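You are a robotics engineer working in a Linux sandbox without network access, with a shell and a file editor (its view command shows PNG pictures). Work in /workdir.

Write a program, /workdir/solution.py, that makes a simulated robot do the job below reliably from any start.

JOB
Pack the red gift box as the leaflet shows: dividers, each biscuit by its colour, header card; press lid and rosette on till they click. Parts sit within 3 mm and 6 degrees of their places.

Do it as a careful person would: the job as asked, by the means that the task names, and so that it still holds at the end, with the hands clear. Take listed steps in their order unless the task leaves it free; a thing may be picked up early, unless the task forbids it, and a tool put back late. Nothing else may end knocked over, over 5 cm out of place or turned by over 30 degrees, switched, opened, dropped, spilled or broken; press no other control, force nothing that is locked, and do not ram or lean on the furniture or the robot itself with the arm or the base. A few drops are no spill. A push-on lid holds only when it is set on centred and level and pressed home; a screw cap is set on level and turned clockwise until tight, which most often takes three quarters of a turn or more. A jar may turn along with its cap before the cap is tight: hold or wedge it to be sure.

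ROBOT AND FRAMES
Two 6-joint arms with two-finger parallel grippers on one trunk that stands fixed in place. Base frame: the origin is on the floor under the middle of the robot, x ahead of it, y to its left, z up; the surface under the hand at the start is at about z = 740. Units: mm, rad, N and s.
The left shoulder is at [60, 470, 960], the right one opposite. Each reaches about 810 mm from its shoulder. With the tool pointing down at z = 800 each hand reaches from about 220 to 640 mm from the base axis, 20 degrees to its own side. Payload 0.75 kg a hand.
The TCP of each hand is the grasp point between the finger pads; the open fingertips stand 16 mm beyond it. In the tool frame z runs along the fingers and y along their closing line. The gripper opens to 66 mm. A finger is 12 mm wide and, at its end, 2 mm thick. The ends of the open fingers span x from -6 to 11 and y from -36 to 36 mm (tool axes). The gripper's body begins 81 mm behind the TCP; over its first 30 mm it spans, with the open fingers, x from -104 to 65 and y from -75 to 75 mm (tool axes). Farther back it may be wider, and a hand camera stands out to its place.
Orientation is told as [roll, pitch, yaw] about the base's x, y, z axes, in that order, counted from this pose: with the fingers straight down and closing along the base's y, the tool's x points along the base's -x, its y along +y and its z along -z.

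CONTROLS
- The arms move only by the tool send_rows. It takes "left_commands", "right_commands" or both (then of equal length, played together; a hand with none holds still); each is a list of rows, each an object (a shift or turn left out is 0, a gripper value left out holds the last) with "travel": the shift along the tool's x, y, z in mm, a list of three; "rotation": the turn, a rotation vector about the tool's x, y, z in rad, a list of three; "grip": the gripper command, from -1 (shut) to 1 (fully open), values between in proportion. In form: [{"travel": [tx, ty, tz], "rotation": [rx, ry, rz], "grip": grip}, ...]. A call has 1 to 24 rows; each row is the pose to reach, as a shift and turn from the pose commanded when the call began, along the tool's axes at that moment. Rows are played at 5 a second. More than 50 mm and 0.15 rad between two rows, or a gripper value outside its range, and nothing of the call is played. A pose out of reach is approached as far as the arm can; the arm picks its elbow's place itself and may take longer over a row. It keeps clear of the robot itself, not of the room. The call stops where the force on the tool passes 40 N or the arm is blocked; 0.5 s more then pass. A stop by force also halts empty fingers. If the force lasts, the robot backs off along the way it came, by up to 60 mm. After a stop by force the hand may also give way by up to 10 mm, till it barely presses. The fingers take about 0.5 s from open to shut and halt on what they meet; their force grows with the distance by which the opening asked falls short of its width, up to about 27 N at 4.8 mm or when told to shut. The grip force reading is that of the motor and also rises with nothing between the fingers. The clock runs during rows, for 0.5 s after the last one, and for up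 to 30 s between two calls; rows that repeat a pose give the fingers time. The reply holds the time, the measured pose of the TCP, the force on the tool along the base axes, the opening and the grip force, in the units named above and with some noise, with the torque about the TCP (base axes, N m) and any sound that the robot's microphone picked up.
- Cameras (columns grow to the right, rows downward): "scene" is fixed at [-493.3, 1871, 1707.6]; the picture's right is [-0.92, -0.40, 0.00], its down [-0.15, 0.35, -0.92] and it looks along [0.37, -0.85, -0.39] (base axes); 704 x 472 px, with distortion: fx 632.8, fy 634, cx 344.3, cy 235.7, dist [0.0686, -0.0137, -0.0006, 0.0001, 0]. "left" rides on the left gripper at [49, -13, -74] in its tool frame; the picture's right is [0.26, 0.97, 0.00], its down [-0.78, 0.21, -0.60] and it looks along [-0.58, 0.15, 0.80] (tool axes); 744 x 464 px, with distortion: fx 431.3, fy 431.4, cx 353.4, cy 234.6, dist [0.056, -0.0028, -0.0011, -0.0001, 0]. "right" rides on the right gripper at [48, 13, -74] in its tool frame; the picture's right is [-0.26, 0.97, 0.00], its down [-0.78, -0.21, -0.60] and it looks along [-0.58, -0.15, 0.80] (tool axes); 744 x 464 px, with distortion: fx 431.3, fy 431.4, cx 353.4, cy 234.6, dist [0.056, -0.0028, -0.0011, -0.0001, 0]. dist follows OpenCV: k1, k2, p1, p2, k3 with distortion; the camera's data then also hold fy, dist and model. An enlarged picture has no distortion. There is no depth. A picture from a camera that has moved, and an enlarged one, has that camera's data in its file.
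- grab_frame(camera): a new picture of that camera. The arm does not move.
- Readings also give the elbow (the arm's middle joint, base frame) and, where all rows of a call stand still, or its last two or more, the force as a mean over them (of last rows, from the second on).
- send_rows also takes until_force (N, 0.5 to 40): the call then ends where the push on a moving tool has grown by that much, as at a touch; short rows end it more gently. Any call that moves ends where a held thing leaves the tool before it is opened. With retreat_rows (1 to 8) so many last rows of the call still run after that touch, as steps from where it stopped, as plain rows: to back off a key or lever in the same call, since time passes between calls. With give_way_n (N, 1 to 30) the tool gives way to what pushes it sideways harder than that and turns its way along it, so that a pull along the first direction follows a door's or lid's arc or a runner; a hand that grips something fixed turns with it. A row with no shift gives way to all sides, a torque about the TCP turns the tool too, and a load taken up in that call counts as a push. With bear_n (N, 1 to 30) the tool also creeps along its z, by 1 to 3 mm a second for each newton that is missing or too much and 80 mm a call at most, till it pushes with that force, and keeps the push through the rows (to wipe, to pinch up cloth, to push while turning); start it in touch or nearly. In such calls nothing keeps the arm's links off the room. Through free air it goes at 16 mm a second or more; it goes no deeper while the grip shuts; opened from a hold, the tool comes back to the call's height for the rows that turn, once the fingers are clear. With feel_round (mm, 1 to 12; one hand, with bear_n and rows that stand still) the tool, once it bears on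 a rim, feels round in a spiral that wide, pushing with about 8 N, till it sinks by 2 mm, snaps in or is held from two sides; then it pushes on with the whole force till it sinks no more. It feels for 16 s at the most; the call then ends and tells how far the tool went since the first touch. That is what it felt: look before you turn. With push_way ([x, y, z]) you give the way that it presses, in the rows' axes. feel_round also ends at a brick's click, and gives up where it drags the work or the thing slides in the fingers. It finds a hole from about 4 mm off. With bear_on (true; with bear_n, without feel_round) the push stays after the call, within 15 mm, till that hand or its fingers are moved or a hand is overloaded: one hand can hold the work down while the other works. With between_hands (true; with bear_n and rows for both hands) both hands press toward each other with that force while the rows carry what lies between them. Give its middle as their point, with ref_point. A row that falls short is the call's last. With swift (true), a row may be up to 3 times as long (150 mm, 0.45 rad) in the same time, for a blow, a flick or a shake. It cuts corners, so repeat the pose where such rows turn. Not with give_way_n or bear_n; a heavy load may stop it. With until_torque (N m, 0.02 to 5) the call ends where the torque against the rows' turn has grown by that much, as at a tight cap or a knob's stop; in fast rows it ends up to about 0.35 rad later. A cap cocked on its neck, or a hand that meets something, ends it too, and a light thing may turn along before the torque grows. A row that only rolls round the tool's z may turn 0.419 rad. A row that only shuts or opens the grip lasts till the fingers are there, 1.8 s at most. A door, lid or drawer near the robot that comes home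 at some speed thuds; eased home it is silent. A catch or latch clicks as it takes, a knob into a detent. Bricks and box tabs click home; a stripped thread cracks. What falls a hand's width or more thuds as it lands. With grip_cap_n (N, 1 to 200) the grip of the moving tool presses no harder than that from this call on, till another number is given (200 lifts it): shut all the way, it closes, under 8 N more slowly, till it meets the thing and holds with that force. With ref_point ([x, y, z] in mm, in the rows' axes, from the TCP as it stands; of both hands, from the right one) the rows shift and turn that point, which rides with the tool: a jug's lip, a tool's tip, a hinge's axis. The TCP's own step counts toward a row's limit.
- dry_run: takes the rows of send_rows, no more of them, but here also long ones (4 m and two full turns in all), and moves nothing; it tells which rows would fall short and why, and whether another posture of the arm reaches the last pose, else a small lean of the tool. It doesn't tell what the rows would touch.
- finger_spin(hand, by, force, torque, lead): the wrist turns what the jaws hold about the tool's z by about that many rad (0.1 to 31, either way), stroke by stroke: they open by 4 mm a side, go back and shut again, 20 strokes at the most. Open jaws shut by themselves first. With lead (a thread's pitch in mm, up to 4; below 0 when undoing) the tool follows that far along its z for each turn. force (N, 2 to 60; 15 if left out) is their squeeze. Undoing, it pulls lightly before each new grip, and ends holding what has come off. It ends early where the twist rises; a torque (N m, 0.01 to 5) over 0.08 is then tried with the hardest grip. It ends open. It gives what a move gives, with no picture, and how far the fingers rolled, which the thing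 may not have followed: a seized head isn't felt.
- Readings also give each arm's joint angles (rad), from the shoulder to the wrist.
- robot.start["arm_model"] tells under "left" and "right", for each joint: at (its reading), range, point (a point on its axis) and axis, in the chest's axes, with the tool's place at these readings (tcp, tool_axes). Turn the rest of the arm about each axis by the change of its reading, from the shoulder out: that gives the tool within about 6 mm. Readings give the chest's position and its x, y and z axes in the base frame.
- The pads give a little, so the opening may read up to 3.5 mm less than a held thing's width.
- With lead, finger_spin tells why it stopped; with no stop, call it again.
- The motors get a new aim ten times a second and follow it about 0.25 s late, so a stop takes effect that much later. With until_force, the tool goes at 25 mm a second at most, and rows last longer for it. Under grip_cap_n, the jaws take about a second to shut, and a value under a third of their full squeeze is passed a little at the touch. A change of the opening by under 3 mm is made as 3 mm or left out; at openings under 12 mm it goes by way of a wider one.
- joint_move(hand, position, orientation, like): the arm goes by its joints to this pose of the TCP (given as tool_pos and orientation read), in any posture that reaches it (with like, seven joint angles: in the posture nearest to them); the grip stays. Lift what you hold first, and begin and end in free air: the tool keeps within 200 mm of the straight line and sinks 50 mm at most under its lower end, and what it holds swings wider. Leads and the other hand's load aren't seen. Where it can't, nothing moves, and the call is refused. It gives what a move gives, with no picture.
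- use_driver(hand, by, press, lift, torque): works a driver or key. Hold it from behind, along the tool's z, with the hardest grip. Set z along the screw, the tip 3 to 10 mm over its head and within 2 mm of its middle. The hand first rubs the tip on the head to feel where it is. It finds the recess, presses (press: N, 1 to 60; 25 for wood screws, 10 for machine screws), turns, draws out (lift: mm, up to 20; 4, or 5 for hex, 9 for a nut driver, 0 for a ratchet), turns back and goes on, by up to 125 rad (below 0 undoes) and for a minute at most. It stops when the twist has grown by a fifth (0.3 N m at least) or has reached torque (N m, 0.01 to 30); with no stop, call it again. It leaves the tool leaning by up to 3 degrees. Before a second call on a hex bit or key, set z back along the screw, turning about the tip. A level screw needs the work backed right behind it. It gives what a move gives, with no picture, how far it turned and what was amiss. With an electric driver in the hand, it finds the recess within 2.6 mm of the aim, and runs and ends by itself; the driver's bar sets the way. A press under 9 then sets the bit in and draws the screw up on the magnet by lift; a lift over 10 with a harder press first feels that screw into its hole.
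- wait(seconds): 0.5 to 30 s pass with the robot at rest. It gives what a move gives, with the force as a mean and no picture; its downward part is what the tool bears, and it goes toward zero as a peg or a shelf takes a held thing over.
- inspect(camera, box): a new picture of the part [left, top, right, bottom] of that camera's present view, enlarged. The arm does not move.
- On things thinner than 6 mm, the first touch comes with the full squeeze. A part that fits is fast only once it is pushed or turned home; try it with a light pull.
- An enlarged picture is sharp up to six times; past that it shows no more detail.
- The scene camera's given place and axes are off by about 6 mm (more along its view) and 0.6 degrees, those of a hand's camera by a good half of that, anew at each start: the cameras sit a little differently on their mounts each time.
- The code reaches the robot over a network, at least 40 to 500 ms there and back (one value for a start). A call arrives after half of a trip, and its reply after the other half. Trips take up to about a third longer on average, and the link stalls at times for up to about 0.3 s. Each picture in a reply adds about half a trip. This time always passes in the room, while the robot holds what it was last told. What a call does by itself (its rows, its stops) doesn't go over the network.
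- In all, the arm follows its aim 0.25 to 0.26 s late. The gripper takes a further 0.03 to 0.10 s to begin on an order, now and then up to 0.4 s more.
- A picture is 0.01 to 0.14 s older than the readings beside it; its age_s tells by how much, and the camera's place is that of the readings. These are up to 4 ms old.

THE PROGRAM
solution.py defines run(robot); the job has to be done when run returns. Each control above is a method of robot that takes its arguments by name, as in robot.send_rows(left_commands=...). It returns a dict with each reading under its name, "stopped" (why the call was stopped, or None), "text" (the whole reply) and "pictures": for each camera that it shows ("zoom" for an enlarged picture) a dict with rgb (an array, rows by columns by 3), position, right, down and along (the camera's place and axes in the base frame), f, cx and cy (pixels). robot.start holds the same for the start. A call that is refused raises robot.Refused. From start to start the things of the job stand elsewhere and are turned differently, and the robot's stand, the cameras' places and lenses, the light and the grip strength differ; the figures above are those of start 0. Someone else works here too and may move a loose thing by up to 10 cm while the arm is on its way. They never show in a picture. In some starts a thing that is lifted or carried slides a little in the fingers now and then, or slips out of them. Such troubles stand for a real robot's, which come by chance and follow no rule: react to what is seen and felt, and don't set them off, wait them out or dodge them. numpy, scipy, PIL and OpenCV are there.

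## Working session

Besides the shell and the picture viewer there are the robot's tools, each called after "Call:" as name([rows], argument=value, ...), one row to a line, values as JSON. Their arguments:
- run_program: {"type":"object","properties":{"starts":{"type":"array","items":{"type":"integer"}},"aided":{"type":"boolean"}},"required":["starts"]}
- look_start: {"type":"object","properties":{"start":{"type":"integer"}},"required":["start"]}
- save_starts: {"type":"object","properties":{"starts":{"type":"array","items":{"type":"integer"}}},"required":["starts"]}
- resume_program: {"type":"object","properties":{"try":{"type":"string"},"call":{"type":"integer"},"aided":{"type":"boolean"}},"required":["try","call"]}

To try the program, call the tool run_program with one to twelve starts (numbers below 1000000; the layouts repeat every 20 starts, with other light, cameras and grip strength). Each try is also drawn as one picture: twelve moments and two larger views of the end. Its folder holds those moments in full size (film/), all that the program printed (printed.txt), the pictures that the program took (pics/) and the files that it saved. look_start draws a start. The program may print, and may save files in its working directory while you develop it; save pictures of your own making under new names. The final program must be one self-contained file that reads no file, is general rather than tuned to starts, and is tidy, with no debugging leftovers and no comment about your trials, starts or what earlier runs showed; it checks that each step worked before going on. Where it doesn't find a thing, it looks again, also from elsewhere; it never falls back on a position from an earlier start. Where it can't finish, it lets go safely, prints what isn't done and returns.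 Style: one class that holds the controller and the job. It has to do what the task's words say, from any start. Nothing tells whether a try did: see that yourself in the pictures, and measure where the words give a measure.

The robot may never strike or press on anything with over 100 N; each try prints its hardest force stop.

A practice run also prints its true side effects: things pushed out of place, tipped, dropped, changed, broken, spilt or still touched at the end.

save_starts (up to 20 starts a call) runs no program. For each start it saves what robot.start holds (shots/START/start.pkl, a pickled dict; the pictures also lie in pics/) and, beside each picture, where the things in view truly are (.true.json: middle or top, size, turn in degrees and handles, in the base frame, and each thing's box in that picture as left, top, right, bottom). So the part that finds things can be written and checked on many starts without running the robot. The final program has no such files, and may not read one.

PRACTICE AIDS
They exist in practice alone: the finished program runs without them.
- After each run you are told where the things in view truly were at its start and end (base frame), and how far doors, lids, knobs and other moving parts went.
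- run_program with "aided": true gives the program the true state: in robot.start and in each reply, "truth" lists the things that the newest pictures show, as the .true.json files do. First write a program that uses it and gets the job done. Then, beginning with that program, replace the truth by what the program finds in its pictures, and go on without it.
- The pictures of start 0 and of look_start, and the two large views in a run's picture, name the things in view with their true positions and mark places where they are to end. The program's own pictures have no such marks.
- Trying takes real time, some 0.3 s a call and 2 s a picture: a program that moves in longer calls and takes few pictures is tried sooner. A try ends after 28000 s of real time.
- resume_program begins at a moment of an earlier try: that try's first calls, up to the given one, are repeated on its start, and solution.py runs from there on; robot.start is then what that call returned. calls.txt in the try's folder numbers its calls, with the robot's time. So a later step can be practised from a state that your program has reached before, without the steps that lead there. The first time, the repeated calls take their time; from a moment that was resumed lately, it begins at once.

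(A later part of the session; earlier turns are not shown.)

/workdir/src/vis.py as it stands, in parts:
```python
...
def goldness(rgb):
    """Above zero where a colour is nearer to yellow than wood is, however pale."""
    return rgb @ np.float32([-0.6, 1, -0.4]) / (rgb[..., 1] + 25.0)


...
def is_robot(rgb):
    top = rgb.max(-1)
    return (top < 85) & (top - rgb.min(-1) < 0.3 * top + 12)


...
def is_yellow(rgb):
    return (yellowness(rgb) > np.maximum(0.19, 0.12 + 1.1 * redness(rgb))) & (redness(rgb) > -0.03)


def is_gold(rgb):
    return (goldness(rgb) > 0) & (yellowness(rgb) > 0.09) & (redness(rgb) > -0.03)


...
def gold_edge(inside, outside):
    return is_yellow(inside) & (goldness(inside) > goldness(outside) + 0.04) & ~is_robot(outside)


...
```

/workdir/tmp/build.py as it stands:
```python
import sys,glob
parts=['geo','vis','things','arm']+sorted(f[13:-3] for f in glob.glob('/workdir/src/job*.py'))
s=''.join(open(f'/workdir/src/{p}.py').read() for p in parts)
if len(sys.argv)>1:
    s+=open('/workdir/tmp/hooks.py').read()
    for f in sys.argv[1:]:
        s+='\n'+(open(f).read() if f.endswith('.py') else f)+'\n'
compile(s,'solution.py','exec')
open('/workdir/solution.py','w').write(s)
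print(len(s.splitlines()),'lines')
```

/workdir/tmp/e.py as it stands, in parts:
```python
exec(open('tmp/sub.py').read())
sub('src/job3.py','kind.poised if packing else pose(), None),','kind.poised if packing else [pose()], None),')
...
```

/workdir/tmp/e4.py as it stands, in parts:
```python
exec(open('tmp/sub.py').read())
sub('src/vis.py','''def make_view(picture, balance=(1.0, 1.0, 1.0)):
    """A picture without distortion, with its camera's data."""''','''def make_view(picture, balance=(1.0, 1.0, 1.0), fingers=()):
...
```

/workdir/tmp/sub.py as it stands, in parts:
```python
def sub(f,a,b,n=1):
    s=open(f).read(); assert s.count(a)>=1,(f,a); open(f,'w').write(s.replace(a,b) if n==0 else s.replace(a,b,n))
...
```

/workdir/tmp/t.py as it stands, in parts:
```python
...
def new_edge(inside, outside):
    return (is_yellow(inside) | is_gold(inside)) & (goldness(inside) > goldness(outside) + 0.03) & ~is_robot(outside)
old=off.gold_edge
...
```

```bash
cd /workdir && cat tmp/sub.py && python - <<'E'
exec(open('tmp/sub.py').read())
sub('src/vis.py',"return is_yellow(inside) & (goldness(inside) > goldness(outside) + 0.04) & ~is_robot(outside)","return (is_yellow(inside) | is_gold(inside)) & (goldness(inside) > goldness(outside) + 0.03) & ~is_robot(outside)")
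E
python tmp/build.py && awk '{ if (length($0) > 120) print NR": "length($0) }' solution.py | wc -l; awk '{ if (length($0) > 120) print NR": "$0 }' solution.py; python -m pyflakes solution.py 2>&1 | head; cat tmp/hooks.py
```

```text
def sub(f,a,b,n=1):
    s=open(f).read(); assert s.count(a)>=1,(f,a); open(f,'w').write(s.replace(a,b) if n==0 else s.replace(a,b,n))
def cut(f,a,b,new):
    s=open(f).read(); i=s.index(a); j=s.index(b,i+1) if b else len(s); open(f,'w').write(s[:i]+new+s[j:])
2032 lines
45
101:     """One where the picture shows neither its margin, nor a finger, nor a large dark patch that reaches in; else zero."""
252:     """Silhouette of a body that is round about z, give or take rough mm. Each ring has a radius, a height and a rounding."""
390: FINGER = np.array([(-1, 0, 16), (8, 0, 16), (-1, 2, 16), (9, 2, 16), (-25, 6, -48), (-25, 26, -48), (21, 28, -45), (18, 8, -45)])
442:             edges.append(line(start + 2 * way + 0.5 * outward, end - 2 * way + 0.5 * outward, outward, ink_edge, spacing=2.0))
485:     """Patches that pass the test at all these heights in this share of the pictures: each one's pose, length and width."""
538:         best = max(best, (score[at] / np.sum(kernel > 0) - 0.02 * abs(yaw), pose((*points[at][:2], TABLE), about(Z, yaw))),
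575:             ends = np.array([inside[middles + side * (half - 9)] - beyond[middles + side * (half + 11)] for side in (1, -1)])
583:     cream = [frame[:2, 3] for frame, length, _ in blobs(views, area, (kind.rest - 8, kind.rest + 26), is_cream) if length > 40]
603:             on_rim, normals = (np.vstack([getattr(edge, key) for edge in rim]) @ (1, 1j, 0) for key in ("points", "outward"))
616:     """Biscuits are found by their round edges, outside and at the hole, and named by their icing, which light may bleach."""
642:     scores = [cv2.filter2D(np.log(np.minimum(rgb[..., 1], np.median(rgb[ring, 1])) + 10), -1, ring / ring.sum() - hole / hole.sum())
670: #   stages: for each stage of the way in, the height aimed at, the height to get under, and the shifts by which it is rocked
672: LONG = Record(name="long divider", half=(1.0, 95.0, 14.0), rest=22.0, margin=0.0, outline=divider_outline, spot=spot_dividers,
684: BISCUIT = Record(name="biscuit", half=(18.5, 18.5, 8.0), rest=12.0, margin=0.0, outline=biscuit_outline, spot=spot_biscuits,
701: ROSETTE = Record(name="rosette", half=(22.0, 22.0, 13.0), rest=13.0, margin=3.0, outline=rosette_outline, spot=spot_rosette,
734:     """The card's place, turned in its plane so that the foot's corner on this side is lowest, and set in from that side."""
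837:                       wire((9, half + 2, 16), (12, half + 9, 0), (17, half + 18, -20), (28, half + 27, -45), spacing=3.0),
971:             reply = self.take(self.robot.joint_move(hand=arm.name, position=arm.aim[:3, 3].tolist(), orientation=angles.tolist()))
1026:         """Moves the tool along a straight line. On the way the wrist may rock the fingertips to and fro by these shifts."""
1042:         """Corrects the tool's pose till it is within these bounds. Joints that stick are spared, or else pushed harder."""
1103:                 blocks.append(block(self.box() @ pose((105, 0, 0), about(Y, LEAFLET.lean)), (60, 340, 200), (60, 0, 150)))
1141:             for joints in np.linspace(first, second, int(np.max(np.abs(second - first) * (1, 1, 1, .4, .4, .25)) / 0.03) + 2):
1143:                 needed = min(room + (margin - 10) / 75 * np.linalg.norm(place - end) for room, end in zip(rooms, places))
1152:             return [(0, tuple(joints)), *((np.hypot(*lift), tuple(via)) for lift, via in zip(LIFTS, vias) if via is not None)]
1207:         """A tool pose whose camera sees the target about this far away, towards this azimuth and this far off the vertical.
1213:         options = itertools.product((0, 0.25, -0.25, 0.5, -0.5, 0.9, -0.9, 1.4, -1.4), (0, 0.15, -0.15, 0.3, -0.3, 0.5, 0.7),
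1249:         result = fit(lambda state: [(view, finger_outline(view.gap), inverse(self.mount(arm, state))) for view in views],
1293:         for swing, slant, distance in ((0, 0.5, 320), (0.9, 0.4, 270), (-0.9, 0.4, 270), (-0.4, 0.9, 260), (0.4, 0.3, 220),
1370:         shown = [thing] + [other for other in self.things if other is not thing and other.packed and other.kind in FITTINGS]
1376:             return [(view, outline, into @ frame) for outline, frame in zip(outlines, frames) for view, into in zip(views, cameras)]
1392:         tool = self.vantage(arm, np.r_[place[:2], TABLE + 20], 340, self.bearing(arm, place) + swing, aside - 0.15, aside, alone=True)
1434:         return all(len(self.candidates(step)) >= sum(other.kind is step.kind and other.colour == step.colour for other in self.steps)
1474:             room = min(room, *(self.apart(arm, joints, hand_points(FULL_OPENING), others) - 12 for joints in (low, high)))
1526:         if np.max(np.abs(difference(tool, self.tool(other)) * (1, 1, 1, 200, 200, 200))) > (60 if kind is BISCUIT else 35):
1589:         thing.pose, thing.arm, thing.lodged, arm.held = pose(held[:3, 3] * (1, 0, 1), plan.grasp[:3, :3].T), arm, False, thing
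1594:         if thing.kind is BISCUIT and any(np.linalg.norm((failed.source - plan.source)[:3, 3]) < 20 for failed in self.failures):
1728:         """Brings the shut fingers of the handier arm to just over a point on a thing. Gives that arm, and its pose there."""
1788:             return lean_cost(lean) + max(self.effort(arm, self.goal(arm, place) @ TIPS, 0.0, blocks) for place in places)
1823:         """Pushes the leaning card upright with the near finger, so that it slides home. The tips would hold it upright."""
1868:                     self.attempt(self.stroke, step.thing, carry(self.where(step.thing), BISCUIT.half[2] * Z), shift(step))
1876:             if not self.send(arm, [{}] * 12, bear_n=force, push_way=(-self.tool(arm)[2, :3]).tolist()) or self.clicks > clicks:
1927:         """A plan by which one hand brings a part to the stopover, so that the other can take it to the place; or None."""
1944:         things = [thing for thing in things if thing.packed and np.linalg.norm((thing.pose - step.place)[:3, 3]) < 24] or things
1957:         setting = self.insert if kind in DIVIDERS else self.tuck if kind is CARD else self.lower if kind is BISCUIT else self.press_on
1970:         """Tells whether the part got to the plan's place. One that cannot be set there is put back, unless it is flat."""
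python3.13: No module named pyflakes


# ======== development hooks
import io, pickle, time, traceback, os, sys
np.set_printoptions(precision=2, suppress=True, linewidth=200)
DEV = Record(n=0, calls=0, views=[], job=None, t=0.0, truth=None, quiet=False)
_print = print
def print(*a, **k):
    if DEV.job is None: return _print(*a, **k)
    with open('dev.txt', 'a') as f: _print(*a, **k, file=f)
def draw(view, res=None):
    im = np.clip(view.rgb, 0, 255).astype(np.uint8)[:, :, ::-1].copy()
    for i, (v, outline, placed) in enumerate(res.items if res else []):
        if v is not view: continue
        for e in outline(inverse(placed)[:3, 3]):
            for p in project(v, carry(placed, e.points)):
                if abs(p).max() < 3000: cv2.circle(im, tuple(int(a) for a in p * 8), 6, (255, 255, 0), -1, cv2.LINE_AA, 3)
        for p, e in zip(res.matches[i].pixels, res.errors[i]):
            cv2.circle(im, tuple(int(a) for a in p * 8), 9, (0, 255, 0) if abs(e) < 1.2 else (255, 0, 255), -1, cv2.LINE_AA, 3)
    return im[::-1, ::-1]
_fit = fit
def fit(*a, **k):
    r = _fit(*a, **k)
    vs = []
    for v, _, _ in r.items:
        if not any(v is w for w in vs): vs.append(v)
    f = sys._getframe(1); who = f.f_code.co_name + '<' + f.f_back.f_code.co_name
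    if DEV.job is not None:
        for v in vs: cv2.imwrite('fit_%03d.jpg' % v.n, draw(v, r), [1, 85])
    DEV.fit = 'v%s %d/%d rest %d/%d s%.0f' % (getattr(vs[0], 'n', -1), r.hits[:len(vs),0].sum(), r.expected[:len(vs),0].sum(), r.hits[len(vs):,0].sum(), r.expected[len(vs):,0].sum(), r.strain) + ' %d%%' % (100*np.min((r.hits[:len(vs)].sum(0)+1.5)/(r.expected[:len(vs)].sum(0)+1e-3)))
    if not DEV.quiet and not who.startswith('sight<') and not who.endswith('overlook'): print('   fit', who, DEV.fit)
    return r
class Spy:
    def __init__(s, robot): s._r = robot; s.start = robot.start; s.Refused = robot.Refused
    def __getattr__(s, name):
        def call(**k):
            r = getattr(s._r, name)(**k); DEV.calls += 1; DEV.t = r.get('t', DEV.t)
            if r.get('truth'): DEV.truth = r['truth']
            DEV.last = r
            if r.get('stopped') or any(w in r['text'].lower() for w in ('sound', 'click', 'thud', 'short', 'hear')): print('   call', DEV.calls, name, 'stopped:', r.get('stopped'), '|', ' '.join(l for l in r['text'].splitlines() if not l.startswith(('left_', 'right_', 'chest', 't:')))[:300])
            return r
        return call
_snap = GiftBoxPacker.snap
def snap(self, arm, *a, **k):
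    v = _snap(self, arm, *a, **k); v.n = DEV.n; DEV.n += 1
    if DEV.job is not None:
        cv2.imwrite('view_%03d.png' % v.n, np.clip(v.rgb / arm.balance, 0, 255).round().astype(np.uint8)[:, :, ::-1])
        DEV.views.append(dict(n=v.n, arm=arm.name, joints=v.joints, gap=v.gap, focal=v.focal, centre=v.centre, balance=arm.balance, camera=v.camera,
                              call=DEV.calls, who=sys._getframe(1).f_code.co_name, truth=DEV.truth, state=dump(self)))
    return v
GiftBoxPacker.snap = snap
def wrap(name, after):
    f = getattr(GiftBoxPacker, name, None)
    if f is None: return
    def g(self, *a, **k):
        c = DEV.calls; r = f(self, *a, **k)
        if DEV.job is not None: after(self, r, DEV.calls - c, *a, **k)
        return r
    setattr(GiftBoxPacker, name, g)
def six(d): return '[%.1f %.1f %.1f | %.1f %.1f %.1f]' % (*d[:3], *np.degrees(d[3:]))
def force(arm): return np.round(DEV.last.get(arm.name + '_ft_force', [0, 0, 0]), 0)
if 1: wrap('settle', lambda s, r, n, arm, goal, *a, **k: print('   settle', n, r, six(difference(s.tool(arm), goal))))
wrap('slide', lambda s, r, n, arm, goal, *a, **k: print('   slide', r, six(difference(s.tool(arm), goal)), force(arm), 'gap %.1f' % arm.gap, 'call', DEV.calls))
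wrap('sight', lambda s, r, n, t, *a, **k: print('   sight', r, DEV.fit, 'in box', six(six_of(inverse(s.box()) @ s.where(t))), 'in hand ' + six(difference(t.pose, inverse(DEV.plan.grasp))) if t.arm and hasattr(DEV, 'plan') else ''))
_pick = GiftBoxPacker.pick
def pick(self, plan):
    DEV.plan = plan; g = plan.grasp
    print('PICK', plan.thing.kind.name, plan.thing.colour, plan.arm.name, 'cost %.1f' % plan.cost, 'at', plan.source[:2, 3], 'MEET' if plan.meeting is not None else '', 'to', plan.place[:3, 3], 'offset', g[1, 3], 'tilt %.2f' % np.arccos(-g[2, 2]), 'call', DEV.calls, 'view', DEV.n)
    return _pick(self, plan)
GiftBoxPacker.pick = pick
def show(job):
    B = inverse(job.box())
    print('box', job.box()[:2, 3], 'leaflet', (B @ job.leaflet)[:2, 3], '%.0f' % np.degrees(yaw_of(B @ job.leaflet)))
    print(' '.join('%s(%.0f %.0f %.0f)' % (t.colour or t.kind.name[:5], *job.where(t)[:2, 3], np.degrees(yaw_of(job.where(t)))) for t in job.things))
def dump(job):
    d = {k: v for k, v in vars(job).items() if k not in ('robot', 'album') and not callable(v)}
    lens = [(a.lens.rgb, a.lens.free) for a in job.arms]
    for a in job.arms: a.lens.rgb = a.lens.free = None
    try:
        f = io.BytesIO(); p = pickle.Pickler(f); p.persistent_id = lambda o: o.name if any(o is k for k in KINDS) else None
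        p.dump(d); return f.getvalue()
    finally:
        for a, l in zip(job.arms, lens): a.lens.rgb, a.lens.free = l
def restore(job, blob):
    u = pickle.Unpickler(io.BytesIO(blob)); u.persistent_load = lambda n: [k for k in KINDS if k.name == n][0]
    job.clicks = 0; job.failures = []; job.lost = []; vars(job).update(u.load()); job.album = []
    old = getattr(job, 'steps', []); job.steps = leaflet_steps()
    for a, b in zip(old, job.steps):
        b.thing = getattr(a, 'thing', None)
        if getattr(a, 'done', False): b.thing = min((t for t in job.things if t.packed and t.kind is b.kind), key=lambda t: np.linalg.norm((t.pose - b.place)[:3, 3]))
    for a in job.arms: a.lens.rgb = np.zeros((464, 744, 3), np.uint8); a.load = 0.0
wrap('note', lambda s, r, n, *a: show(s))
wrap('sinks', lambda s, r, n, arm, place, stage: print('   SINKS', stage[0], r, 'height %.1f' % s.height(arm.held, place)))
_close = GiftBoxPacker.close_on
def close_on(self, plan):
    DEV.plan = plan; g = plan.grasp
    if plan.thing.arm: print('TAKE', plan.arm.name, 'cost %.1f' % plan.cost, 'offset', g[1, 3], 'tilt %.2f' % np.arccos(-g[2, 2]), 'call', DEV.calls, 'view', DEV.n)
    return _close(self, plan)
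GiftBoxPacker.close_on = close_on
def examined(s, r, n, things):
    for t in things:
        st = min(s.steps, key=lambda st: np.linalg.norm((st.place - t.pose)[:3, 3]) + 99 * (st.kind is not t.kind))
        print('   EXAM', t.colour or t.kind.name, any(t is u for u in r), six(difference(t.pose, st.place)), true_miss(s, t, st.place))
wrap('examine', examined)
wrap('stroke', lambda s, r, n, t, p, shift: print('   STROKE', t.colour, shift, n))
wrap('way_in', lambda s, r, n, *a: print('   WAY', r))
wrap('nudge', lambda s, r, n, arm, p, shift: print('   nudge', shift, six(six_of(inverse(s.box()) @ s.where(arm.held))), force(arm)))
wrap('press', lambda s, r, n, arm: print('   PRESS', n, force(arm)))
wrap('leave', lambda s, r, n, arm, t, place: print('   LEFT', t.colour or t.kind.name, True, six(difference(t.pose, place)), true_miss(s, t, place)))
def steps(job, upto=99):
    for i, step in enumerate(job.steps[:upto]):
        if step.thing is None: job.accomplish(step); mark(job, 'step%d' % i)
MARKS = {}
def mark(job, name):
    MARKS[name] = (DEV.calls, dump(job)); print('== mark', name, 'call', DEV.calls, 't %.0f' % DEV.t, 'view', DEV.n, 'cpu %.0f' % time.process_time())
def dev_run(robot, body, resume=None):
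    if resume:
        job = GiftBoxPacker.__new__(GiftBoxPacker); job.robot = Spy(robot)
        DEV.calls, blob = pickle.load(open('/workdir/runs/%s/log.pkl' % resume[0], 'rb'))[1][resume[1]]; restore(job, blob); DEV.job = job
    else: job = DEV.job = GiftBoxPacker(Spy(robot))
    try: body(job)
    except Exception as e: print(''.join('  %s:%d\n' % (f.name, f.lineno) for f in traceback.extract_tb(e.__traceback__)), repr(e)); _print('EXC', repr(e)[:150])
    MARKS['end'] = (DEV.calls, dump(job))
    pickle.dump((DEV.views, MARKS), open('log.pkl', 'wb'))
    print('calls', DEV.calls, 'views', DEV.n, 'cpu %.0f' % time.process_time())

def true_box():
    T = DEV.truth or []
    T = T.get('things', T) if isinstance(T, dict) else T
    D = [t for t in T if 'divider' in t['name'] and abs(t['centre'][2] - 758) < 1.5]
    B = DEV.job.box(); E = []
    for t in D:
        p = carry(inverse(B), t['centre'])[:2]
        if np.abs(p).max() > 70: continue
        q = np.array([np.sign(p[0]) * 24, 0] if 'long' in t['name'] else [0, np.round(p[1] / 48) * 48]); E.append(p - q)
    return T, B, (np.mean(E, 0) if len(E) > 2 else None)
def true_miss(job, thing, place):
    T, B, e = true_box()
    C = [carry(inverse(B), t['centre']) - place[:3, 3] for t in T if thing.kind.name in t['name'] and 'centre' in t]
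    if e is None or not C: return ''
    c = min(C, key=np.linalg.norm) - np.r_[e, 0]
    return 'TRUE [%.1f %.1f %.1f] %.1f' % (*c, np.linalg.norm(c))
_acc = GiftBoxPacker.accomplish
def accomplish(self, step):
    i = [s is step for s in self.steps].index(True)
    if i == 0 and 'surveyed' not in MARKS: mark(self, 'surveyed')
    if step.thing is None: _acc(self, step); mark(self, 'step%d' % i)
GiftBoxPacker.accomplish = accomplish
def resumed(job):
    job.prepare = lambda: None
    job.all_found = lambda: True
    job.work()
def auto(robot, cases):
    def off(case):
        job = GiftBoxPacker.__new__(GiftBoxPacker); restore(job, pickle.load(open('/workdir/runs/%s/log.pkl' % case[0], 'rb'))[1][case[1]][1])
        return sum(np.linalg.norm((forward(a, a.joints) - read_pose(robot.start, a.name))[:3, 3]) for a in job.arms)
    case = min(cases, key=off); _print(case[:2], 'off %.1f' % off(case))
    dev_run(robot, case[2], case[:2])
def upto(n):
    def body(job):
        for step in job.steps[:n + 1]: job.accomplish(step)
        for arm in job.arms: job.park(arm)
    return body
def centring(job):
    biscuits = [step for step in job.steps if step.kind is BISCUIT]
    for side in (1, -1): job.attempt(job.centre_biscuits, [each for each in biscuits if side * each.place[1, 3] > 0])
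def slips(job, cases):
    """cases: {step index: (dx, dy, rise)}: the part is let fall from there on its first delivery into the box"""
    deliver = job.deliver
    def dropping(plan):
        i = next(i for i, s in enumerate(job.steps) if s.thing is None)
        if i in cases and plan.meeting is None and job.in_box(job.box() @ plan.place):
            dx, dy, rise = cases.pop(i); arm = plan.arm
            job.go(arm, job.goal(arm, pose((dx, dy, 0)) @ plan.place, max(rise, HOVER)))
            if rise < HOVER: job.slide(arm, job.goal(arm, pose((dx, dy, 0)) @ plan.place, rise)); job.settle(arm, job.goal(arm, pose((dx, dy, 0)) @ plan.place, rise))
            job.set_opening(arm, plan.thing.kind.opening); job.set_opening(arm, plan.thing.kind.opening); arm.gap = 0.0
            print('SLIP', i, dx, dy, rise)
            job.grips, real = (lambda *a: False), job.grips
            try: job.withdraw(arm, 20.0); job.check_grip(arm)
            finally: del job.grips
        deliver(plan)
    job.deliver = dropping
```

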